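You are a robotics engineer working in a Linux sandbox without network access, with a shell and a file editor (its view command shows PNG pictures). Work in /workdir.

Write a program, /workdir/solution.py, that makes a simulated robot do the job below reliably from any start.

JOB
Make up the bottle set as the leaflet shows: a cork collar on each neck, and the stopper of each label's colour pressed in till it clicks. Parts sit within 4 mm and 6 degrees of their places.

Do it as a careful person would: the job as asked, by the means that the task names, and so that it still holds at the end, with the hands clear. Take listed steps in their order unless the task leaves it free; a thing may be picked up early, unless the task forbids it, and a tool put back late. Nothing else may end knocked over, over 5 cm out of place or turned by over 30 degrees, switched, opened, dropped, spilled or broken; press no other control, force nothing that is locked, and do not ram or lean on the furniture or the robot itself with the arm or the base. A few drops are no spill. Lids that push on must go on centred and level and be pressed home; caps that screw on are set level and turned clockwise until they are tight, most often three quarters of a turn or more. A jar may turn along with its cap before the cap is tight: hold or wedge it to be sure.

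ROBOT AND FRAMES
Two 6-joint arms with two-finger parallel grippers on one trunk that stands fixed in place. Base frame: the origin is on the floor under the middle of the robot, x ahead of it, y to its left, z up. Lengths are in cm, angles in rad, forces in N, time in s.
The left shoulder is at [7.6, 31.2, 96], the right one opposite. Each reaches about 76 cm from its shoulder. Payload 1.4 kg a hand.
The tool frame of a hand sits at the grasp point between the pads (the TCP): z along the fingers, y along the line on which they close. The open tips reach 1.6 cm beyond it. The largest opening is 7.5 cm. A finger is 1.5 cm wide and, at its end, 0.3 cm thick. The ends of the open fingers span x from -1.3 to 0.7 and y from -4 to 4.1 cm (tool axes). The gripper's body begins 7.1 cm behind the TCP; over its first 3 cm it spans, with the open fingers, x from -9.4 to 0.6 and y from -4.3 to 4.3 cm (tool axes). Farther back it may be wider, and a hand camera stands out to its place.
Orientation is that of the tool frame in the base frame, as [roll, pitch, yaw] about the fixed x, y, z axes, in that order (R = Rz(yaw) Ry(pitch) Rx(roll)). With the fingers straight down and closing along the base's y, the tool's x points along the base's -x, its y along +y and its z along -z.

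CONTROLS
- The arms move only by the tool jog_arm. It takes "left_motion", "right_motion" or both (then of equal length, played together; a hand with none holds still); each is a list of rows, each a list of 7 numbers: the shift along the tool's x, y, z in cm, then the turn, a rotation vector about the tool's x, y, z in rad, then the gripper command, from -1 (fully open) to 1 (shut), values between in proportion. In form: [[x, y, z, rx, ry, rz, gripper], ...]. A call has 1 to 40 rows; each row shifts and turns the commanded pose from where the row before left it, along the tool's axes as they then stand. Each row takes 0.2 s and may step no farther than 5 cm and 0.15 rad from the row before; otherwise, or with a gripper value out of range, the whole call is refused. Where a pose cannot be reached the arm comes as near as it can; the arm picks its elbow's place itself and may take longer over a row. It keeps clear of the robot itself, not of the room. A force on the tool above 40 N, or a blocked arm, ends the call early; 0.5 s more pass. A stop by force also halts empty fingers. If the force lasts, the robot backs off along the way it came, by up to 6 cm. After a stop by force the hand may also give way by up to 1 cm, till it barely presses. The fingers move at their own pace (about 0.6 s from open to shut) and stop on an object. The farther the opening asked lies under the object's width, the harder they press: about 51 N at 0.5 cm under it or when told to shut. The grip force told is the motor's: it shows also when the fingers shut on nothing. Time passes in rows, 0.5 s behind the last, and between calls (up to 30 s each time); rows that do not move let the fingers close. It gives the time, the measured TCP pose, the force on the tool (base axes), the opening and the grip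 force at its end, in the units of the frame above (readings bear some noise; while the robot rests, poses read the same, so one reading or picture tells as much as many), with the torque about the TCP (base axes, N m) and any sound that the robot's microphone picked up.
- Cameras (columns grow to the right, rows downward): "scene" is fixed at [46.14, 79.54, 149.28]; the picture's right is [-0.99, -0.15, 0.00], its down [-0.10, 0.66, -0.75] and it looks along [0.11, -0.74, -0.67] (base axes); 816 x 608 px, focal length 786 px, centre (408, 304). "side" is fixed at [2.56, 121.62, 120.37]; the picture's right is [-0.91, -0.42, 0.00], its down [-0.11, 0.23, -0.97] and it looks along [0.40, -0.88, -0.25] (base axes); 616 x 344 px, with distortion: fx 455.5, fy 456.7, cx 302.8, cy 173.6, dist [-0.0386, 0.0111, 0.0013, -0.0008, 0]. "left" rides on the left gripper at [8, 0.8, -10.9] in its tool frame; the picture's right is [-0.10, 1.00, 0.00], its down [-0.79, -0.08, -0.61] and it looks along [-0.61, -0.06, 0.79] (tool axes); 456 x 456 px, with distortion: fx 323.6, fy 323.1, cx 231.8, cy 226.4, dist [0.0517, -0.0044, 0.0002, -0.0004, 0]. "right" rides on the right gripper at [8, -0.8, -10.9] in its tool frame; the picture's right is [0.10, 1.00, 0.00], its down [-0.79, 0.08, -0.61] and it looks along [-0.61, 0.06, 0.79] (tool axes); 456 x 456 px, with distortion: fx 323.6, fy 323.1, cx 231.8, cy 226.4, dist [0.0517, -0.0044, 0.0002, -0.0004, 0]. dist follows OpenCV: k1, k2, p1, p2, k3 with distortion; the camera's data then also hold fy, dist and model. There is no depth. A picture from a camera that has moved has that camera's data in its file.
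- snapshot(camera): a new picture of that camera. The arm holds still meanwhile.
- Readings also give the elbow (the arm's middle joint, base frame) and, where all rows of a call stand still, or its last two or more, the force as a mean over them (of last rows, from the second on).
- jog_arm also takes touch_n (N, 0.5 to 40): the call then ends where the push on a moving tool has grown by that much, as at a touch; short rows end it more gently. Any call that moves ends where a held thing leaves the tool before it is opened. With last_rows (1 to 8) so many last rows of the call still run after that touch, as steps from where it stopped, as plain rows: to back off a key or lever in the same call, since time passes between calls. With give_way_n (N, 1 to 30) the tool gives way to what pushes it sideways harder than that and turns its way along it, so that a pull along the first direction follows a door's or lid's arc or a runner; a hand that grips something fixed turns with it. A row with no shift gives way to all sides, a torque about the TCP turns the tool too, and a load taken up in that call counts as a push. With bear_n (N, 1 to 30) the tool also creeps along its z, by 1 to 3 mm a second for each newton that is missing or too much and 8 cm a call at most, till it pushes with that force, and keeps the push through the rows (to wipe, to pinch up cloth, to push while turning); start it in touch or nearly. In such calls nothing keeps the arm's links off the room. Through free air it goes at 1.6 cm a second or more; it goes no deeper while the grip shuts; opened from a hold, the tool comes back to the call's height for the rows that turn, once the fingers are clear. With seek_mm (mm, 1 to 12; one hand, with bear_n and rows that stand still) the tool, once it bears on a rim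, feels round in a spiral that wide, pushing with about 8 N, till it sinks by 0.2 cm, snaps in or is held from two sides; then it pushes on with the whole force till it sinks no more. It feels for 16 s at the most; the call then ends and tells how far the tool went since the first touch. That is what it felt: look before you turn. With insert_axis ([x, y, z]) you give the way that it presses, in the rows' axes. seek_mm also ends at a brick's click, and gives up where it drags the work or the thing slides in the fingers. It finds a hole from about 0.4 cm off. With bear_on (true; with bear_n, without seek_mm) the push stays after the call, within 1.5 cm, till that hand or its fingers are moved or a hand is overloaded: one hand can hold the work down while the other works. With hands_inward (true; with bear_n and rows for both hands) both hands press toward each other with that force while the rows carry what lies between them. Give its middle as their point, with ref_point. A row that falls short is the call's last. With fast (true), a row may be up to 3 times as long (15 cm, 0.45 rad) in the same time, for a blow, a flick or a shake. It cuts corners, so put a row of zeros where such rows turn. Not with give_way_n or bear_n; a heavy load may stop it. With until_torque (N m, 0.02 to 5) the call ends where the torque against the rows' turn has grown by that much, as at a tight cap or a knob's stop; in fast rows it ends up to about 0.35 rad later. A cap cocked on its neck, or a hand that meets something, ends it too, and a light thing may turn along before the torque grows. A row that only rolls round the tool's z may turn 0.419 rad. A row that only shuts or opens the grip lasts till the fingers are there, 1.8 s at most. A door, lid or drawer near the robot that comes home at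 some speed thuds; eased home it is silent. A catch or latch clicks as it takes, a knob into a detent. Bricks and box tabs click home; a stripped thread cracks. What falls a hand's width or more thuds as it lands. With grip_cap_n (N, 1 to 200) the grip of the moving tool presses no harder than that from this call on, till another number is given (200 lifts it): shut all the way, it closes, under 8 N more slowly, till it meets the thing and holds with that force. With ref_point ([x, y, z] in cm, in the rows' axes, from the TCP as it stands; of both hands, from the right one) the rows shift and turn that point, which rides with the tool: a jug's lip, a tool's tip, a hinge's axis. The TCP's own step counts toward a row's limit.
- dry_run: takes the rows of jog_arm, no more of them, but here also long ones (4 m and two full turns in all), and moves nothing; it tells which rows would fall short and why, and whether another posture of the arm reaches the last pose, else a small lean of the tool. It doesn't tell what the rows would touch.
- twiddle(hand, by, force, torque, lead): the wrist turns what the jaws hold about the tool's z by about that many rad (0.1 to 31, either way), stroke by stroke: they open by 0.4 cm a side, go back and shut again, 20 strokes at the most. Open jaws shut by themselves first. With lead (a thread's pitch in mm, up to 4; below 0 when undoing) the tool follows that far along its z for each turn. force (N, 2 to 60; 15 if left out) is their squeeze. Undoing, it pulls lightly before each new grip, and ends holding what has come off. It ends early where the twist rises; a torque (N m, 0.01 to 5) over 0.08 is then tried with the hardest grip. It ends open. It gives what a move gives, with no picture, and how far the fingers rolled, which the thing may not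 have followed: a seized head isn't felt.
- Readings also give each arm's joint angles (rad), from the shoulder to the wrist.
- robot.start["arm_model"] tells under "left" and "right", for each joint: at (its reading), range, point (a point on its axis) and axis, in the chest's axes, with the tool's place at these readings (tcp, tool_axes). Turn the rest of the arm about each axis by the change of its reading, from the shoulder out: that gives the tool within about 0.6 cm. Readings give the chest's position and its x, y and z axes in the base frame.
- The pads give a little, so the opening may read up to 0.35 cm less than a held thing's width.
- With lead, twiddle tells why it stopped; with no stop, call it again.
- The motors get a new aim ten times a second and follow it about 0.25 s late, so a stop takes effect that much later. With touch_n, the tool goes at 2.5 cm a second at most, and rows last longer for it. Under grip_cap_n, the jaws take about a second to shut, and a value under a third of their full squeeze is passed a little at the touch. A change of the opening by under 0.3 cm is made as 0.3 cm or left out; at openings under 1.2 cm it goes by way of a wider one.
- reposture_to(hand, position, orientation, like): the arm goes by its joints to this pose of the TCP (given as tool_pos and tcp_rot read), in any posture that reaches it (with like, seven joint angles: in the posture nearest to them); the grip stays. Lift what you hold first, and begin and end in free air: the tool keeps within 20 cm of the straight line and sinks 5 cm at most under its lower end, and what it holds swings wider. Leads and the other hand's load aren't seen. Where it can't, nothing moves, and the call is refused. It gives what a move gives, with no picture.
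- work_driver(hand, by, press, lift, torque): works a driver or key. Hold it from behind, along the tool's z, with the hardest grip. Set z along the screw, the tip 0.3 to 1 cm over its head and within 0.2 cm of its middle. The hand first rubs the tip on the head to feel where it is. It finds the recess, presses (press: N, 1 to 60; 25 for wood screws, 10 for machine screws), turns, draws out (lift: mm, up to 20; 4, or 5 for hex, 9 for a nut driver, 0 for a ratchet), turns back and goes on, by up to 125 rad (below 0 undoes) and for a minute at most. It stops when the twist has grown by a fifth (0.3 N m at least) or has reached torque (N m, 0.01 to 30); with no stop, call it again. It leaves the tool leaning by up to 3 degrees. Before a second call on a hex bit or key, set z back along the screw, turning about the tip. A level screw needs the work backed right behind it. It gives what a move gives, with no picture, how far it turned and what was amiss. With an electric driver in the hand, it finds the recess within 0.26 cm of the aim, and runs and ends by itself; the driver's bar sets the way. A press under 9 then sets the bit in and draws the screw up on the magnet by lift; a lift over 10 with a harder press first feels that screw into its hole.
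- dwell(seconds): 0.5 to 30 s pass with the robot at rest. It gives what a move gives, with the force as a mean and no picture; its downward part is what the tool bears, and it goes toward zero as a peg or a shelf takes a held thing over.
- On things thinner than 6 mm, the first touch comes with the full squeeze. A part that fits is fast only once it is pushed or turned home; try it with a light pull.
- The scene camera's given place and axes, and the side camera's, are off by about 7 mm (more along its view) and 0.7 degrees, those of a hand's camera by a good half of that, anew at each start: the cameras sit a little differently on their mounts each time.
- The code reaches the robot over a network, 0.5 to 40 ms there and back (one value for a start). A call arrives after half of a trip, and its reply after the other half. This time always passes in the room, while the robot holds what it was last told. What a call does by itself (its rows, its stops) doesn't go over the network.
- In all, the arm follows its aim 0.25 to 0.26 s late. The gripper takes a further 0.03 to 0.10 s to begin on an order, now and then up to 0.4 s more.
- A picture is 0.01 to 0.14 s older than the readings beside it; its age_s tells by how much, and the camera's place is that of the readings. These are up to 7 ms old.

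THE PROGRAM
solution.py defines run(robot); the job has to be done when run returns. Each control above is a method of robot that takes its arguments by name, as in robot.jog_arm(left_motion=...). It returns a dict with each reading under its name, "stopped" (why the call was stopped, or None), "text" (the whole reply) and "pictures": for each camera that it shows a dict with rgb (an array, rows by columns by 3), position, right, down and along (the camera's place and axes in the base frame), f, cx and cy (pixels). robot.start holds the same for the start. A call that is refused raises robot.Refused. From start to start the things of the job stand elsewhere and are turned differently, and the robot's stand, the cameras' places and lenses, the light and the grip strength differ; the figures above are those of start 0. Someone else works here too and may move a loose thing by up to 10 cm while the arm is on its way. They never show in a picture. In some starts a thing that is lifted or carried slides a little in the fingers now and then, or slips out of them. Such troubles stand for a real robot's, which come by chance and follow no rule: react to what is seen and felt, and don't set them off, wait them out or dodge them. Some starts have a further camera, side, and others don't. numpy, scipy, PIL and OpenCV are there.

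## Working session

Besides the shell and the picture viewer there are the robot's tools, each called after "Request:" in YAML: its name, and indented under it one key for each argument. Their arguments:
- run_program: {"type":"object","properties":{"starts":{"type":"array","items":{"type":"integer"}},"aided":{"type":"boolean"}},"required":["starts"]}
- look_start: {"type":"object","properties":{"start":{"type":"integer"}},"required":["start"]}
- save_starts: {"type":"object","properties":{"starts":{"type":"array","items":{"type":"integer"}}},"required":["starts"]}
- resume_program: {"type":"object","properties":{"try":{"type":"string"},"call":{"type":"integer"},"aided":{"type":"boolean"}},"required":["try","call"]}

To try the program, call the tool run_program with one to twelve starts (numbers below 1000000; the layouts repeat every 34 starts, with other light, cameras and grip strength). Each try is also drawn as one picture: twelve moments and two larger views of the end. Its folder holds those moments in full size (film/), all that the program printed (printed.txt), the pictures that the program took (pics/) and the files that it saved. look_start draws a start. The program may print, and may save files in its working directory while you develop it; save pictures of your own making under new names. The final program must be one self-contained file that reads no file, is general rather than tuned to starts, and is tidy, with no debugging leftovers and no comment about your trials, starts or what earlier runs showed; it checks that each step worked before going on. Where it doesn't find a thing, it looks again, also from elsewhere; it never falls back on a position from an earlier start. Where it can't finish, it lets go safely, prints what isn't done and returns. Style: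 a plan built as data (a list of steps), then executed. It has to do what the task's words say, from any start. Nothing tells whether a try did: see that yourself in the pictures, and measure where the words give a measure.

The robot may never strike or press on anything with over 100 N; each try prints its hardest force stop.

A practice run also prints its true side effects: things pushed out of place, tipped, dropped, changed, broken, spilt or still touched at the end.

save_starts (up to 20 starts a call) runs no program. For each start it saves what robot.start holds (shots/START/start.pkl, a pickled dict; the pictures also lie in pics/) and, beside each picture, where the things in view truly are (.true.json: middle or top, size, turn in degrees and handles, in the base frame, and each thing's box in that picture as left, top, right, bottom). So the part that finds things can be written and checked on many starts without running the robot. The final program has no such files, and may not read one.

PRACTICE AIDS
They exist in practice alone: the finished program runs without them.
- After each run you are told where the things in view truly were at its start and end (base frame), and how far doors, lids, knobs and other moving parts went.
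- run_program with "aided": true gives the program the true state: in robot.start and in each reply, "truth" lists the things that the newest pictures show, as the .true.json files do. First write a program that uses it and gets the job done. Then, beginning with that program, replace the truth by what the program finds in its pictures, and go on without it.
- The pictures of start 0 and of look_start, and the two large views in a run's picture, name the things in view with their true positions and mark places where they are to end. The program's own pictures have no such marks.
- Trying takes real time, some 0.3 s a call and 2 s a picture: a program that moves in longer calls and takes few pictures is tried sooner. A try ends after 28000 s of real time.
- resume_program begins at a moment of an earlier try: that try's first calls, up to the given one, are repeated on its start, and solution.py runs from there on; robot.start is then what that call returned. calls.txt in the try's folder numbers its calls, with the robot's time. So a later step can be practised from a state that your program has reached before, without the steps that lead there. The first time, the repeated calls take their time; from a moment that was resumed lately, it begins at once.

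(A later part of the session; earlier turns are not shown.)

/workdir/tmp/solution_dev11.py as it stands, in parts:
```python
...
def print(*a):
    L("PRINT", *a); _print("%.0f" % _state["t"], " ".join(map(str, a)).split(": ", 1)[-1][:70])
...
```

Request:
run_program:
  starts: [255614,942382,247491,867652,774325,842396,48293,893299,247097,960011,861110,366380]

```text
start 255614: the program ran to its end; ended at 537 s after 403 calls; force stops 0; side effects: none; picture: runs/039_start255614/film.png
truly, at the start (base frame, cm): bottle stand middle [49.9, 7.0, 75.5], turned 107.0 degrees; green trial bottle middle [55.3, 35.1, 79.6], turned -31.0 degrees; cork neck collar middle [31.5, -36.8, 74.6], turned -36.0 degrees; brown trial bottle middle [43.1, 35.2, 79.6], turned 114.0 degrees; cork neck collar middle [33.1, -20.6, 74.6], turned 89.0 degrees; blue trial bottle middle [35.1, 29.4, 79.6], turned 136.0 degrees; cork neck collar middle [63.7, -27.8, 74.6], turned -11.0 degrees; clear trial bottle middle [27.2, 22.5, 79.6], turned -35.0 degrees; cork neck collar middle [55.7, -20.3, 74.6], turned 68.0 degrees; red trial stopper middle [40.1, -29.7, 75.7], turned -68.0 degrees; black trial stopper middle [27.6, 5.5, 75.7], turned -162.0 degrees; white trial stopper middle [33.1, 5.4, 75.7], turned -164.0 degrees; yellow trial stopper middle [34.2, -2.7, 75.7], turned 74.0 degrees; stopper holder middle [40.0, -13.5, 75.2], turned -90.0 degrees
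truly, at the end (base frame, cm): bottle stand middle [50.0, 7.0, 75.5], turned 107.0 degrees; green trial bottle middle [53.2, -3.9, 80.4], turned -83.0 degrees; cork neck collar middle [53.2, -3.9, 83.2], turned 51.0 degrees; brown trial bottle middle [51.0, 3.3, 80.4], turned 58.0 degrees; cork neck collar middle [48.9, 10.6, 83.2], turned 137.0 degrees; blue trial bottle middle [48.8, 10.6, 80.4], turned 83.0 degrees; cork neck collar middle [51.1, 3.4, 83.2], turned 24.0 degrees; clear trial bottle middle [46.6, 17.9, 80.4], turned 53.0 degrees; cork neck collar middle [46.7, 18.0, 83.2], turned 55.0 degrees; red trial stopper middle [53.2, -3.9, 85.8], turned -41.0 degrees; black trial stopper middle [51.0, 3.3, 85.8], turned -55.0 degrees; white trial stopper middle [48.8, 10.6, 85.8], turned -147.0 degrees; yellow trial stopper middle [46.6, 17.9, 85.8], turned 111.0 degrees; stopper holder middle [40.0, -13.5, 75.2], turned -90.0 degrees

start 942382: the program ran to its end; ended at 555 s after 411 calls; force stops 0; side effects: none; picture: runs/039_start942382/film.png
truly, at the start (base frame, cm): bottle stand middle [40.1, -6.3, 75.5], turned 3.0 degrees; green trial bottle middle [41.3, 42.5, 79.6], turned 167.0 degrees; cork neck collar middle [27.1, -31.3, 74.6], turned -57.0 degrees; brown trial bottle middle [25.4, 21.5, 79.6], turned 28.0 degrees; cork neck collar middle [31.9, -15.7, 74.6], turned 123.0 degrees; blue trial bottle middle [47.0, 2.7, 79.6], turned -21.0 degrees; cork neck collar middle [39.8, -16.4, 74.6], turned 151.0 degrees; clear trial bottle middle [43.3, 30.4, 79.6], turned 153.0 degrees; cork neck collar middle [40.0, -33.3, 74.6], turned 116.0 degrees; red trial stopper middle [37.4, 6.7, 75.7], turned 99.0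 degrees; black trial stopper middle [51.4, -40.5, 75.7], turned 41.0 degrees; white trial stopper middle [28.1, -44.7, 75.7], turned 22.0 degrees; yellow trial stopper middle [64.7, -27.8, 75.7], turned 177.0 degrees; stopper holder middle [40.0, -23.5, 75.2], turned -90.0 degrees; leaflet middle [68.8, 6.4, 87.3], turned -92.0 degrees
truly, at the end (base frame, cm): bottle stand middle [40.1, -6.3, 75.5], turned 3.0 degrees; green trial bottle middle [28.6, -6.9, 80.4], turned 59.0 degrees; cork neck collar middle [36.2, -6.5, 83.2], turned 46.0 degrees; brown trial bottle middle [36.2, -6.5, 80.4], turned 51.0 degrees; cork neck collar middle [51.5, -5.7, 83.2], turned 56.0 degrees; blue trial bottle middle [43.9, -6.2, 80.4], turned -27.0 degrees; cork neck collar middle [43.9, -6.1, 83.2], turned 95.0 degrees; clear trial bottle middle [51.5, -5.7, 80.4], turned 116.0 degrees; cork neck collar middle [28.6, -6.9, 83.2], turned 170.0 degrees; red trial stopper middle [28.6, -6.9, 85.8], turned 82.0 degrees; black trial stopper middle [36.2, -6.5, 85.8], turned 94.0 degrees; white trial stopper middle [43.9, -6.2, 85.8], turned 125.0 degrees; yellow trial stopper middle [51.5, -5.7, 85.8], turned -160.0 degrees; stopper holder middle [40.0, -23.5, 75.2], turned -90.0 degrees

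start 247491: the program ran to its end; ended at 623 s after 460 calls; force stops 0; side effects: none; picture: runs/039_start247491/film.png
truly, at the start (base frame, cm): bottle stand middle [46.1, 19.5, 75.5], turned -102.0 degrees; green trial bottle middle [34.5, 33.2, 79.6], turned 156.0 degrees; cork neck collar middle [47.9, -37.6, 74.6], turned -168.0 degrees; brown trial bottle middle [31.8, 24.9, 79.6], turned -85.0 degrees; cork neck collar middle [63.9, -25.0, 74.6], turned 92.0 degrees; blue trial bottle middle [52.3, 44.0, 79.6], turned -170.0 degrees; cork neck collar middle [61.6, -6.3, 74.6], turned 95.0 degrees; clear trial bottle middle [41.3, 47.9, 79.6], turned 170.0 degrees; cork neck collar middle [59.2, -15.4, 74.6], turned -11.0 degrees; red trial stopper middle [42.5, -21.4, 75.7], turned -55.0 degrees; black trial stopper middle [34.4, 6.4, 75.7], turned -119.0 degrees; white trial stopper middle [33.5, -14.7, 75.7], turned 96.0 degrees; yellow trial stopper middle [57.0, 0.4, 75.7], turned -150.0 degrees; stopper holder middle [45.0, -8.5, 75.2], turned -90.0 degrees
truly, at the end (base frame, cm): bottle stand middle [46.1, 19.5, 75.5], turned -102.0 degrees; green trial bottle middle [48.5, 30.7, 80.4], turned 143.0 degrees; cork neck collar middle [43.8, 8.4, 83.2], turned -113.0 degrees; brown trial bottle middle [46.9, 23.3, 80.4], turned -75.0 degrees; cork neck collar middle [45.3, 15.8, 83.2], turned 140.0 degrees; blue trial bottle middle [45.3, 15.8, 80.4], turned 157.0 degrees; cork neck collar middle [48.5, 30.8, 83.2], turned -166.0 degrees; clear trial bottle middle [43.8, 8.4, 80.4], turned 103.0 degrees; cork neck collar middle [46.9, 23.3, 83.2], turned -13.0 degrees; red trial stopper middle [48.5, 30.7, 85.8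], turned 2.0 degrees; black trial stopper middle [46.9, 23.3, 85.8], turned -81.0 degrees; white trial stopper middle [45.3, 15.8, 85.8], turned 134.0 degrees; yellow trial stopper middle [43.8, 8.4, 85.8], turned -132.0 degrees
stand the brown bottle in its hole: the brown bottle slipped from the left hand

start 867652: the program ran to its end; ended at 560 s after 422 calls; force stops 0; side effects: none; picture: runs/039_start867652/film.png
truly, at the start (base frame, cm): bottle stand middle [43.0, 20.0, 75.5], turned -90.0 degrees; green trial bottle middle [33.8, 23.8, 79.6], turned -7.0 degrees; cork neck collar middle [26.8, 16.9, 74.6], turned 65.0 degrees; brown trial bottle middle [31.2, 53.9, 79.6], turned 171.0 degrees; cork neck collar middle [49.8, -16.8, 74.6], turned 114.0 degrees; blue trial bottle middle [34.1, 35.5, 79.6], turned 85.0 degrees; cork neck collar middle [52.7, 9.0, 74.6], turned 51.0 degrees; clear trial bottle middle [51.5, 29.7, 79.6], turned 134.0 degrees; cork neck collar middle [34.7, -20.2, 74.6], turned 30.0 degrees; red trial stopper middle [62.8, -17.8, 75.7], turned 149.0 degrees; black trial stopper middle [27.5, -10.5, 75.7], turned 98.0 degrees; white trial stopper middle [51.7, -23.0, 75.7], turned 102.0 degrees; yellow trial stopper middle [51.8, 21.4, 75.7], turned -39.0 degrees; stopper holder middle [40.0, -3.5, 75.2], turned -90.0 degrees
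truly, at the end (base frame, cm): bottle stand middle [43.0, 20.0, 75.5], turned -90.0 degrees; green trial bottle middle [43.0, 31.5, 80.4], turned 4.0 degrees; cork neck collar middle [42.9, 31.5, 83.2], turned 144.0 degrees; brown trial bottle middle [42.9, 23.8, 80.4], turned 130.0 degrees; cork neck collar middle [43.0, 16.3, 83.2], turned -176.0 degrees; blue trial bottle middle [42.9, 16.3, 80.4], turned 74.0 degrees; cork neck collar middle [43.1, 23.8, 83.2], turned 9.0 degrees; clear trial bottle middle [42.9, 8.7, 80.4], turned 104.0 degrees; cork neck collar middle [42.9, 8.7, 83.2], turned 30.0 degrees; red trial stopper middle [43.0, 31.5, 85.8], turned -132.0 degrees; black trial stopper middle [42.9, 23.8, 85.8], turned 158.0 degrees; white trial stopper middle [42.9, 16.3, 85.8], turned 142.0 degrees; yellow trial stopper middle [42.9, 8.7, 85.8], turned 1.0 degrees

start 774325: the program ran to its end; ended at 640 s after 483 calls; force stops 0; side effects: none; picture: runs/039_start774325/film.png
truly, at the start (base frame, cm): bottle stand middle [56.3, 13.9, 75.5], turned 88.0 degrees; green trial bottle middle [60.4, 53.2, 79.6], turned -37.0 degrees; cork neck collar middle [37.3, -20.1, 74.6], turned -103.0 degrees; brown trial bottle middle [43.4, 37.2, 79.6], turned -50.0 degrees; cork neck collar middle [42.8, -5.5, 74.6], turned 170.0 degrees; blue trial bottle middle [45.9, 24.2, 79.6], turned 157.0 degrees; cork neck collar middle [60.6, -5.8, 74.6], turned 7.0 degrees; clear trial bottle middle [70.0, 28.5, 79.6], turned 158.0 degrees; cork neck collar middle [50.1, -28.4, 74.6], turned 107.0 degrees; red trial stopper middle [58.0, -28.6, 75.7], turned 146.0 degrees; black trial stopper middle [66.8, -1.6, 75.7], turned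 -104.0 degrees; white trial stopper middle [42.9, 5.2, 75.7], turned -164.0 degrees; yellow trial stopper middle [42.8, 12.2, 75.7], turned 90.0 degrees; stopper holder middle [50.0, -13.5, 75.2], turned -90.0 degrees
truly, at the end (base frame, cm): bottle stand middle [56.3, 13.9, 75.5], turned 88.0 degrees; green trial bottle middle [56.0, 2.5, 80.4], turned -79.0 degrees; cork neck collar middle [56.2, 10.0, 83.2], turned -43.0 degrees; brown trial bottle middle [56.2, 10.1, 80.4], turned -102.0 degrees; cork neck collar middle [56.8, 25.2, 83.2], turned -152.0 degrees; blue trial bottle middle [56.5, 17.7, 80.4], turned 164.0 degrees; cork neck collar middle [56.4, 17.7, 83.2], turned -4.0 degrees; clear trial bottle middle [56.8, 25.2, 80.4], turned 157.0 degrees; cork neck collar middle [56.1, 2.6, 83.2], turned 145.0 degrees; red trial stopper middle [56.0, 2.5, 85.8], turned -176.0 degrees; black trial stopper middle [56.2, 10.1, 85.8], turned -86.0 degrees; white trial stopper middle [56.5, 17.7, 85.8], turned -146.0 degrees; yellow trial stopper middle [56.8, 25.2, 85.8], turned 108.0 degrees; stopper holder middle [50.0, -13.5, 75.2], turned -90.0 degrees

start 842396: the program ran to its end; ended at 590 s after 435 calls; force stops 0; side effects: none; picture: runs/039_start842396/film.png
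truly, at the start (base frame, cm): bottle stand middle [42.2, 12.0, 75.5], turned -11.0 degrees; green trial bottle middle [52.9, 28.1, 79.6], turned 78.0 degrees; cork neck collar middle [54.0, -29.1, 74.6], turned 11.0 degrees; brown trial bottle middle [29.2, 30.8, 79.6], turned 27.0 degrees; cork neck collar middle [30.1, -7.9, 74.6], turned 128.0 degrees; blue trial bottle middle [40.0, 50.6, 79.6], turned -120.0 degrees; cork neck collar middle [38.6, -41.4, 74.6], turned -124.0 degrees; clear trial bottle middle [59.4, 36.8, 79.6], turned 46.0 degrees; cork neck collar middle [44.9, -8.1, 74.6], turned -78.0 degrees; red trial stopper middle [33.9, -34.1, 75.7], turned 38.0 degrees; black trial stopper middle [47.1, -1.1, 75.7], turned 110.0 degrees; white trial stopper middle [54.2, -21.6, 75.7], turned 117.0 degrees; yellow trial stopper middle [42.7, -13.7, 75.4], turned 175.0 degrees; stopper holder middle [35.2, -19.3, 75.2], turned -85.0 degrees
truly, at the end (base frame, cm): bottle stand middle [42.2, 12.0, 75.5], turned -11.0 degrees; green trial bottle middle [31.0, 14.1, 80.4], turned 36.0 degrees; cork neck collar middle [45.9, 11.4, 83.2], turned 61.0 degrees; brown trial bottle middle [38.4, 12.7, 80.4], turned -55.0 degrees; cork neck collar middle [31.2, 14.0, 83.2], turned 156.0 degrees; blue trial bottle middle [45.9, 11.3, 80.4], turned -171.0 degrees; cork neck collar middle [53.4, 9.8, 83.2], turned -83.0 degrees; clear trial bottle middle [53.4, 9.8, 80.4], turned 13.0 degrees; cork neck collar middle [38.4, 12.8, 83.2], turned -28.0 degrees; red trial stopper middle [31.0, 14.1, 85.8], turned 126.0 degrees; black trial stopper middle [38.4, 12.7, 85.8], turned 119.0 degrees; white trial stopper middle [45.9, 11.3, 85.8], turned 156.0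 degrees; yellow trial stopper middle [53.4, 9.8, 85.8], turned 102.0 degrees; stopper holder middle [35.2, -19.3, 75.2], turned -85.0 degrees
put a collar on the clear bottle: the cork collar is not to be seen

start 48293: the program ran to its end; ended at 538 s after 392 calls; force stops 0; side effects: none; picture: runs/039_start48293/film.png
truly, at the start (base frame, cm): bottle stand middle [46.8, 1.9, 75.5], turned 2.0 degrees; green trial bottle middle [40.1, 39.4, 79.6], turned 102.0 degrees; cork neck collar middle [38.9, -27.6, 74.6], turned 175.0 degrees; brown trial bottle middle [38.5, 21.1, 79.6], turned -111.0 degrees; cork neck collar middle [31.6, -11.7, 74.6], turned -176.0 degrees; blue trial bottle middle [49.4, 25.3, 79.6], turned -70.0 degrees; cork neck collar middle [54.1, -40.5, 74.6], turned -22.0 degrees; clear trial bottle middle [47.5, 33.2, 79.6], turned -118.0 degrees; cork neck collar middle [63.6, -22.2, 74.6], turned -180.0 degrees; red trial stopper middle [30.3, -6.2, 75.7], turned -86.0 degrees; black trial stopper middle [43.8, -33.7, 75.7], turned -164.0 degrees; white trial stopper middle [41.5, -45.0, 75.7], turned 101.0 degrees; yellow trial stopper middle [54.9, -11.0, 75.7], turned -161.0 degrees; stopper holder middle [45.0, -18.5, 75.2], turned -90.0 degrees
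truly, at the end (base frame, cm): bottle stand middle [46.8, 1.9, 75.5], turned 2.0 degrees; green trial bottle middle [35.4, 1.4, 80.4], turned 73.0 degrees; cork neck collar middle [43.0, 1.6, 83.2], turned -144.0 degrees; brown trial bottle middle [43.0, 1.7, 80.4], turned -119.0 degrees; cork neck collar middle [58.3, 2.4, 83.2], turned -154.0 degrees; blue trial bottle middle [50.7, 2.0, 80.4], turned -98.0 degrees; cork neck collar middle [35.3, 1.4, 83.2], turned 40.0 degrees; clear trial bottle middle [58.2, 2.4, 80.4], turned -145.0 degrees; cork neck collar middle [50.6, 2.1, 83.2], turned -158.0 degrees; red trial stopper middle [35.4, 1.4, 85.8], turned -54.0 degrees; black trial stopper middle [43.0, 1.7, 85.8], turned -111.0 degrees; white trial stopper middle [50.7, 2.0, 85.8], turned 164.0 degrees; yellow trial stopper middle [58.2, 2.4, 85.8], turned -149.0 degrees; stopper holder middle [45.0, -18.5, 75.2], turned -90.0 degrees

start 893299: the program ran to its end; ended at 630 s after 463 calls; force stops 0; side effects: none; picture: runs/039_start893299/film.png
truly, at the start (base frame, cm): bottle stand middle [61.0, 24.4, 75.5], turned 78.0 degrees; green trial bottle middle [39.3, 29.2, 79.6], turned 33.0 degrees; cork neck collar middle [50.7, -13.4, 74.6], turned 84.0 degrees; brown trial bottle middle [42.7, 43.2, 79.6], turned 101.0 degrees; cork neck collar middle [62.8, -27.9, 74.6], turned 17.0 degrees; blue trial bottle middle [53.0, 46.9, 79.6], turned -63.0 degrees; cork neck collar middle [37.3, -27.0, 74.6], turned 130.0 degrees; clear trial bottle middle [48.1, 24.6, 79.6], turned -59.0 degrees; cork neck collar middle [38.2, 6.0, 74.6], turned 166.0 degrees; red trial stopper middle [69.4, -3.9, 75.7], turned 126.0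 degrees; black trial stopper middle [38.0, -13.4, 75.7], turned -161.0 degrees; white trial stopper middle [39.0, 18.9, 75.7], turned 89.0 degrees; yellow trial stopper middle [47.6, 12.4, 75.7], turned 139.0 degrees; stopper holder middle [50.0, -3.5, 75.2], turned -90.0 degrees
truly, at the end (base frame, cm): bottle stand middle [60.9, 24.4, 75.5], turned 79.0 degrees; green trial bottle middle [58.7, 13.2, 80.4], turned 12.0 degrees; cork neck collar middle [61.8, 28.1, 83.2], turned 135.0 degrees; brown trial bottle middle [60.1, 20.6, 80.4], turned 66.0 degrees; cork neck collar middle [58.7, 13.3, 83.2], turned 55.0 degrees; blue trial bottle middle [61.7, 28.0, 80.4], turned -74.0 degrees; cork neck collar middle [60.1, 20.5, 83.2], turned -176.0 degrees; clear trial bottle middle [63.1, 35.6, 80.4], turned -41.0 degrees; cork neck collar middle [63.2, 35.5, 83.2], turned -146.0 degrees; red trial stopper middle [58.7, 13.2, 85.8], turned 135.0 degrees; black trial stopper middle [60.1, 20.6, 85.8], turned -123.0 degrees; white trial stopper middle [61.7, 28.0, 85.8], turned 148.0 degrees; yellow trial stopper middle [63.1, 35.6, 85.8], turned 170.0 degrees
press the white stopper into the blue bottle: the white stopper is not to be seen

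start 247097: the program ran to its end; ended at 581 s after 422 calls; force stops 0; side effects: none; picture: runs/039_start247097/film.png
truly, at the start (base frame, cm): bottle stand middle [48.9, 5.3, 75.5], turned -89.0 degrees; green trial bottle middle [60.1, 2.3, 79.6], turned -86.0 degrees; cork neck collar middle [47.1, -29.7, 74.6], turned 145.0 degrees; brown trial bottle middle [62.4, 12.2, 79.6], turned 176.0 degrees; cork neck collar middle [30.4, -37.0, 74.6], turned 2.0 degrees; blue trial bottle middle [39.5, 39.9, 79.6], turned -57.0 degrees; cork neck collar middle [41.1, -42.2, 74.6], turned 149.0 degrees; clear trial bottle middle [38.4, 22.9, 79.6], turned 111.0 degrees; cork neck collar middle [67.4, -22.6, 74.6], turned 179.0 degrees; red trial stopper middle [58.9, -5.2, 75.7], turned 73.0 degrees; black trial stopper middle [35.0, 8.9, 75.7], turned 101.0 degrees; white trial stopper middle [31.6, -11.8, 75.7], turned 179.0 degrees; yellow trial stopper middle [37.1, 2.4, 75.7], turned 97.0 degrees; stopper holder middle [45.0, -18.5, 75.2], turned -90.0 degrees
truly, at the end (base frame, cm): bottle stand middle [49.0, 5.4, 75.5], turned -89.0 degrees; green trial bottle middle [48.8, 16.7, 80.4], turned -46.0 degrees; cork neck collar middle [48.8, 9.1, 83.2], turned -174.0 degrees; brown trial bottle middle [48.9, 9.2, 80.4], turned 167.0 degrees; cork neck collar middle [49.1, 1.7, 83.2], turned 93.0 degrees; blue trial bottle middle [49.1, 1.6, 80.4], turned -126.0 degrees; cork neck collar middle [49.1, -5.9, 83.2], turned -174.0 degrees; clear trial bottle middle [49.1, -6.0, 80.4], turned 80.0 degrees; cork neck collar middle [48.8, 16.8, 83.2], turned -142.0 degrees; red trial stopper middle [48.8, 16.7, 85.8], turned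 55.0 degrees; black trial stopper middle [48.9, 9.2, 85.8], turned 169.0 degrees; white trial stopper middle [49.1, 1.6, 85.8], turned -150.0 degrees; yellow trial stopper middle [49.1, -6.0, 85.8], turned 77.0 degrees; stopper holder middle [45.0, -18.5, 75.2], turned -90.0 degrees
press the black stopper into the brown bottle: the black stopper is not where it was

start 960011: the program ran to its end; ended at 595 s after 442 calls; force stops 0; side effects: none; picture: runs/039_start960011/film.png
truly, at the start (base frame, cm): bottle stand middle [50.6, 10.8, 75.5], turned -177.0 degrees; green trial bottle middle [44.8, 32.7, 79.6], turned -138.0 degrees; cork neck collar middle [40.0, -7.7, 74.6], turned 48.0 degrees; brown trial bottle middle [62.3, 22.5, 79.6], turned -70.0 degrees; cork neck collar middle [53.1, -43.0, 74.6], turned 158.0 degrees; blue trial bottle middle [55.6, -9.0, 79.6], turned 45.0 degrees; cork neck collar middle [64.9, -6.0, 74.6], turned -105.0 degrees; clear trial bottle middle [36.0, 26.9, 79.6], turned -56.0 degrees; cork neck collar middle [50.4, -35.5, 74.6], turned 17.0 degrees; red trial stopper middle [47.5, -16.1, 75.7], turned -94.0 degrees; black trial stopper middle [39.6, -15.2, 75.7], turned 36.0 degrees; white trial stopper middle [37.9, -37.7, 75.7], turned 26.0 degrees; yellow trial stopper middle [55.1, -0.5, 75.7], turned 62.0 degrees; stopper holder middle [50.0, -28.5, 75.2], turned -90.0 degrees
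truly, at the end (base frame, cm): bottle stand middle [50.6, 10.8, 75.5], turned -177.0 degrees; green trial bottle middle [62.0, 11.5, 80.4], turned -153.0 degrees; cork neck collar middle [54.5, 10.8, 83.2], turned 84.0 degrees; brown trial bottle middle [54.5, 10.9, 80.4], turned -77.0 degrees; cork neck collar middle [39.2, 10.1, 83.2], turned -129.0 degrees; blue trial bottle middle [46.9, 10.6, 80.4], turned 68.0 degrees; cork neck collar middle [62.1, 11.5, 83.2], turned -102.0 degrees; clear trial bottle middle [39.3, 10.2, 80.4], turned -71.0 degrees; cork neck collar middle [46.9, 10.7, 83.2], turned 131.0 degrees; red trial stopper middle [62.0, 11.5, 85.8], turned -61.0 degrees; black trial stopper middle [54.5, 10.9, 85.8], turned 67.0 degrees; white trial stopper middle [46.9, 10.6, 85.8], turned 89.0 degrees; yellow trial stopper middle [39.3, 10.2, 85.8], turned 55.0 degrees; stopper holder middle [50.0, -28.5, 75.2], turned -90.0 degrees
put a collar on the green bottle: the cork collar is not to be seen

start 861110: the program ran to its end; ended at 545 s after 411 calls; force stops 0; side effects: none; picture: runs/039_start861110/film.png
truly, at the start (base frame, cm): bottle stand middle [43.0, 20.0, 75.5], turned -90.0 degrees; green trial bottle middle [32.9, 32.1, 79.6], turned 77.0 degrees; cork neck collar middle [33.0, -13.3, 74.6], turned -97.0 degrees; brown trial bottle middle [31.6, 21.7, 79.6], turned 8.0 degrees; cork neck collar middle [44.8, -11.4, 74.6], turned -53.0 degrees; blue trial bottle middle [59.6, 21.2, 79.6], turned 72.0 degrees; cork neck collar middle [33.0, 6.9, 74.6], turned 71.0 degrees; clear trial bottle middle [31.5, 42.4, 79.6], turned 107.0 degrees; cork neck collar middle [53.9, 5.8, 74.6], turned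 -60.0 degrees; red trial stopper middle [47.1, -23.5, 75.7], turned 92.0 degrees; black trial stopper middle [25.6, 13.9, 75.7], turned -67.0 degrees; white trial stopper middle [24.2, -12.0, 75.7], turned 38.0 degrees; yellow trial stopper middle [39.9, -19.8, 75.7], turned -49.0 degrees; stopper holder middle [40.0, -3.5, 75.2], turned -90.0 degrees
truly, at the end (base frame, cm): bottle stand middle [43.0, 20.0, 75.5], turned -90.0 degrees; green trial bottle middle [43.0, 31.4, 80.4], turned 69.0 degrees; cork neck collar middle [43.0, 8.7, 83.2], turned -66.0 degrees; brown trial bottle middle [42.9, 23.8, 80.4], turned 27.0 degrees; cork neck collar middle [42.8, 16.2, 83.2], turned -27.0 degrees; blue trial bottle middle [42.9, 16.2, 80.4], turned 80.0 degrees; cork neck collar middle [43.1, 31.4, 83.2], turned 162.0 degrees; clear trial bottle middle [43.0, 8.6, 80.4], turned 48.0 degrees; cork neck collar middle [42.9, 23.7, 83.2], turned -80.0 degrees; red trial stopper middle [43.0, 31.4, 85.8], turned 162.0 degrees; black trial stopper middle [42.9, 23.8, 85.8], turned 13.0 degrees; white trial stopper middle [42.9, 16.2, 85.8], turned 36.0 degrees; yellow trial stopper middle [43.0, 8.6, 85.8], turned -19.0 degrees

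start 366380: the program ran to its end; ended at 687 s after 492 calls; force stops 0; side effects: none; picture: runs/039_start366380/film.png
truly, at the start (base frame, cm): bottle stand middle [32.8, 4.2, 75.5], turned -8.0 degrees; green trial bottle middle [41.3, -11.9, 79.6], turned -4.0 degrees; cork neck collar middle [30.5, -55.6, 74.6], turned 129.0 degrees; brown trial bottle middle [26.4, 25.3, 79.6], turned -85.0 degrees; cork neck collar middle [41.9, -31.3, 74.6], turned 19.0 degrees; blue trial bottle middle [45.0, 29.4, 79.6], turned 122.0 degrees; cork neck collar middle [31.3, -21.3, 74.6], turned -74.0 degrees; clear trial bottle middle [21.9, -11.7, 79.6], turned 161.0 degrees; cork neck collar middle [46.1, -48.3, 74.6], turned 169.0 degrees; red trial stopper middle [54.6, -56.0, 75.7], turned 114.0 degrees; black trial stopper middle [23.8, -49.3, 75.7], turned -107.0 degrees; white trial stopper middle [20.4, -22.3, 75.7], turned 118.0 degrees; yellow trial stopper middle [44.6, -22.5, 75.7], turned -139.0 degrees; stopper holder middle [35.0, -38.5, 75.2], turned -90.0 degrees; leaflet middle [68.5, -20.8, 87.3], turned -86.0 degrees
truly, at the end (base frame, cm): bottle stand middle [32.8, 4.2, 75.5], turned -8.0 degrees; green trial bottle middle [21.5, 5.7, 80.4], turned -31.0 degrees; cork neck collar middle [44.0, 2.6, 83.2], turned -139.0 degrees; brown trial bottle middle [29.0, 4.7, 80.4], turned -95.0 degrees; cork neck collar middle [28.9, 4.7, 83.2], turned 9.0 degrees; blue trial bottle middle [36.5, 3.7, 80.4], turned 91.0 degrees; cork neck collar middle [21.4, 5.8, 83.2], turned -101.0 degrees; clear trial bottle middle [44.0, 2.6, 80.4], turned 124.0 degrees; cork neck collar middle [36.6, 3.8, 83.2], turned -118.0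 degrees; red trial stopper middle [21.5, 5.7, 85.8], turned 136.0 degrees; black trial stopper middle [29.0, 4.7, 85.8], turned 25.0 degrees; white trial stopper middle [36.5, 3.7, 85.8], turned -92.0 degrees; yellow trial stopper middle [44.0, 2.6, 85.8], turned -108.0 degrees; stopper holder middle [35.0, -38.5, 75.2], turned -90.0 degrees
```

```bash
cd /workdir; cat > tmp/chk2.py <<'E'
import numpy as np
D={255614:((50,7,107),[(53.2,-3.9),(51,3.3),(48.8,10.6),(46.6,17.9)],[(53.2,-3.9),(48.9,10.6),(51.1,3.4),(46.7,18)],[(53.2,-3.9),(51,3.3),(48.8,10.6),(46.6,17.9)]),
942382:((40.1,-6.3,3),[(28.6,-6.9),(36.2,-6.5),(43.9,-6.2),(51.5,-5.7)],[(36.2,-6.5),(51.5,-5.7),(43.9,-6.1),(28.6,-6.9)],[(28.6,-6.9),(36.2,-6.5),(43.9,-6.2),(51.5,-5.7)]),
247491:((46.1,19.5,-102),[(48.5,30.7),(46.9,23.3),(45.3,15.8),(43.8,8.4)],[(43.8,8.4),(45.3,15.8),(48.5,30.8),(46.9,23.3)],[(48.5,30.7),(46.9,23.3),(45.3,15.8),(43.8,8.4)]),
867652:((43,20,-90),[(43,31.5),(42.9,23.8),(42.9,16.3),(42.9,8.7)],[(42.9,31.5),(43,16.3),(43.1,23.8),(42.9,8.7)],[(43,31.5),(42.9,23.8),(42.9,16.3),(42.9,8.7)]),
774325:((56.3,13.9,88),[(56,2.5),(56.2,10.1),(56.5,17.7),(56.8,25.2)],[(56.2,10),(56.8,25.2),(56.4,17.7),(56.1,2.6)],[(56,2.5),(56.2,10.1),(56.5,17.7),(56.8,25.2)]),
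842396:((42.2,12,-11),[(31,14.1),(38.4,12.7),(45.9,11.3),(53.4,9.8)],[(45.9,11.4),(31.2,14),(53.4,9.8),(38.4,12.8)],[(31,14.1),(38.4,12.7),(45.9,11.3),(53.4,9.8)]),
48293:((46.8,1.9,2),[(35.4,1.4),(43,1.7),(50.7,2),(58.2,2.4)],[(43,1.6),(58.3,2.4),(35.3,1.4),(50.6,2.1)],[(35.4,1.4),(43,1.7),(50.7,2),(58.2,2.4)]),
893299:((60.9,24.4,79),[(58.7,13.2),(60.1,20.6),(61.7,28),(63.1,35.6)],[(61.8,28.1),(58.7,13.3),(60.1,20.5),(63.2,35.5)],[(58.7,13.2),(60.1,20.6),(61.7,28),(63.1,35.6)]),
247097:((49,5.4,-89),[(48.8,16.7),(48.9,9.2),(49.1,1.6),(49.1,-6)],[(48.8,9.1),(49.1,1.7),(49.1,-5.9),(48.8,16.8)],[(48.8,16.7),(48.9,9.2),(49.1,1.6),(49.1,-6)]),
960011:((50.6,10.8,-177),[(62,11.5),(54.5,10.9),(46.9,10.6),(39.3,10.2)],[(54.5,10.8),(39.2,10.1),(62.1,11.5),(46.9,10.7)],[(62,11.5),(54.5,10.9),(46.9,10.6),(39.3,10.2)]),
861110:((43,20,-90),[(43,31.4),(42.9,23.8),(42.9,16.2),(43,8.6)],[(43,8.7),(42.8,16.2),(43.1,31.4),(42.9,23.7)],[(43,31.4),(42.9,23.8),(42.9,16.2),(43,8.6)]),
366380:((32.8,4.2,-8),[(21.5,5.7),(29,4.7),(36.5,3.7),(44,2.6)],[(44,2.6),(28.9,4.7),(21.4,5.8),(36.6,3.8)],[(21.5,5.7),(29,4.7),(36.5,3.7),(44,2.6)])}
for s,((x,y,a),B,C,S) in D.items():
    a=np.radians(a); H=np.array([x,y])+np.outer([-11.4,-3.8,3.8,11.4],[np.cos(a),np.sin(a)]); B,C,S=map(np.array,(B,C,S))
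    dc=np.linalg.norm(C[:,None]-B,axis=2); dh=np.linalg.norm(C[:,None]-H,axis=2)
    print(s,'bottle-hole %.2f'%np.linalg.norm(B-H,axis=1).max(),'collar-neck %.2f'%dc.min(1).max(),'collar-hole %.2f'%dh.min(1).max(),sorted(dc.argmin(1).tolist()),'stopper-neck %.2f'%np.linalg.norm(S-B,axis=1).max())
E
python3 tmp/chk2.py; md5sum solution.py runs/039_start366380/solution.py runs/038_start695137/solution.py; grep -H . runs/03[89]_*/printed.txt | sed 's#runs/##; s#/printed.txt##'; grep -n -i -E "\bopen\(|pickle|truth|debug|trial|TODO" solution.py; awk 'length>120' solution.py | wc -l
```

```text
255614 bottle-hole 0.13 collar-neck 0.14 collar-hole 0.13 [0, 1, 2, 3] stopper-neck 0.00
942382 bottle-hole 0.12 collar-neck 0.10 collar-hole 0.12 [0, 1, 2, 3] stopper-neck 0.00
247491 bottle-hole 0.09 collar-neck 0.10 collar-hole 0.15 [0, 1, 2, 3] stopper-neck 0.00
867652 bottle-hole 0.14 collar-neck 0.20 collar-hole 0.14 [0, 1, 2, 3] stopper-neck 0.00
774325 bottle-hole 0.14 collar-neck 0.14 collar-hole 0.22 [0, 1, 2, 3] stopper-neck 0.00
842396 bottle-hole 0.08 collar-neck 0.22 collar-hole 0.26 [0, 1, 2, 3] stopper-neck 0.00
48293 bottle-hole 0.11 collar-neck 0.14 collar-hole 0.17 [0, 1, 2, 3] stopper-neck 0.00
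893299 bottle-hole 0.15 collar-neck 0.14 collar-hole 0.19 [0, 1, 2, 3] stopper-neck 0.00
247097 bottle-hole 0.10 collar-neck 0.14 collar-hole 0.17 [0, 1, 2, 3] stopper-neck 0.00
960011 bottle-hole 0.14 collar-neck 0.14 collar-hole 0.22 [0, 1, 2, 3] stopper-neck 0.00
861110 bottle-hole 0.10 collar-neck 0.10 collar-hole 0.20 [0, 1, 2, 3] stopper-neck 0.00
366380 bottle-hole 0.09 collar-neck 0.14 collar-hole 0.14 [0, 1, 2, 3] stopper-neck 0.00
a27d61643d58040c58429502d8d9fc8d  solution.py
a27d61643d58040c58429502d8d9fc8d  runs/039_start366380/solution.py
a27d61643d58040c58429502d8d9fc8d  runs/038_start695137/solution.py
038_start240179:put a collar on the clear bottle: the cork collar is not where it was
038_start424425:put a collar on the clear bottle: the cork collar is not to be seen
038_start424425:put a collar on the brown bottle: the cork collar does not find its way in
038_start638875:stand the brown bottle in its hole: the brown bottle slipped from the left hand
038_start695137:put a collar on the green bottle: the cork collar is not to be seen
038_start699301:press the white stopper into the blue bottle: the white stopper does not find its way in
039_start247097:press the black stopper into the brown bottle: the black stopper is not where it was
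039_start247491:stand the brown bottle in its hole: the brown bottle slipped from the left hand
039_start842396:put a collar on the clear bottle: the cork collar is not to be seen
039_start893299:press the white stopper into the blue bottle: the white stopper is not to be seen
039_start960011:put a collar on the green bottle: the cork collar is not to be seen
0
```

View /workdir/runs/039_start247491/film.png

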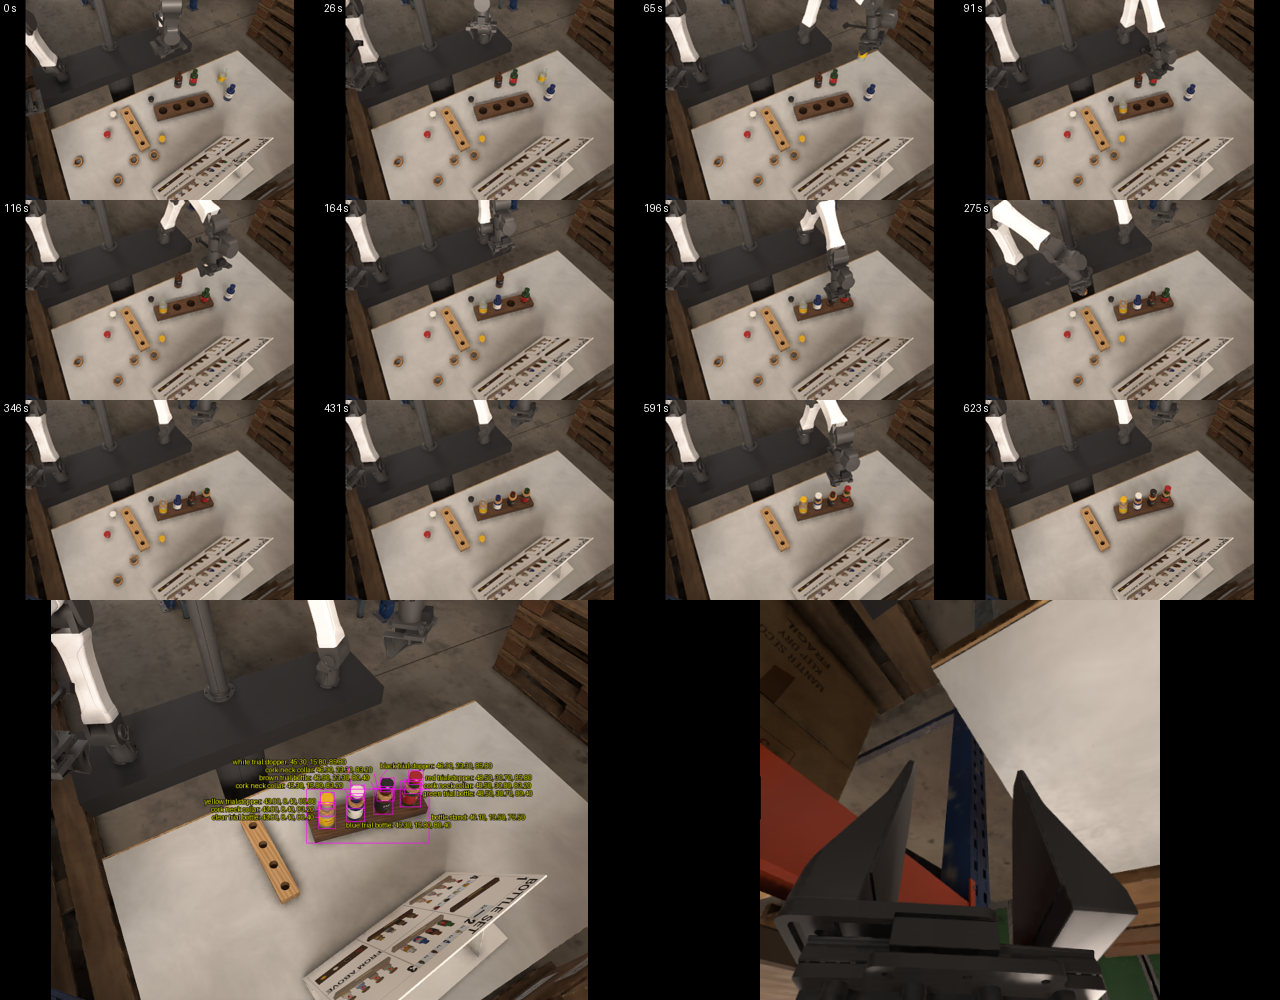

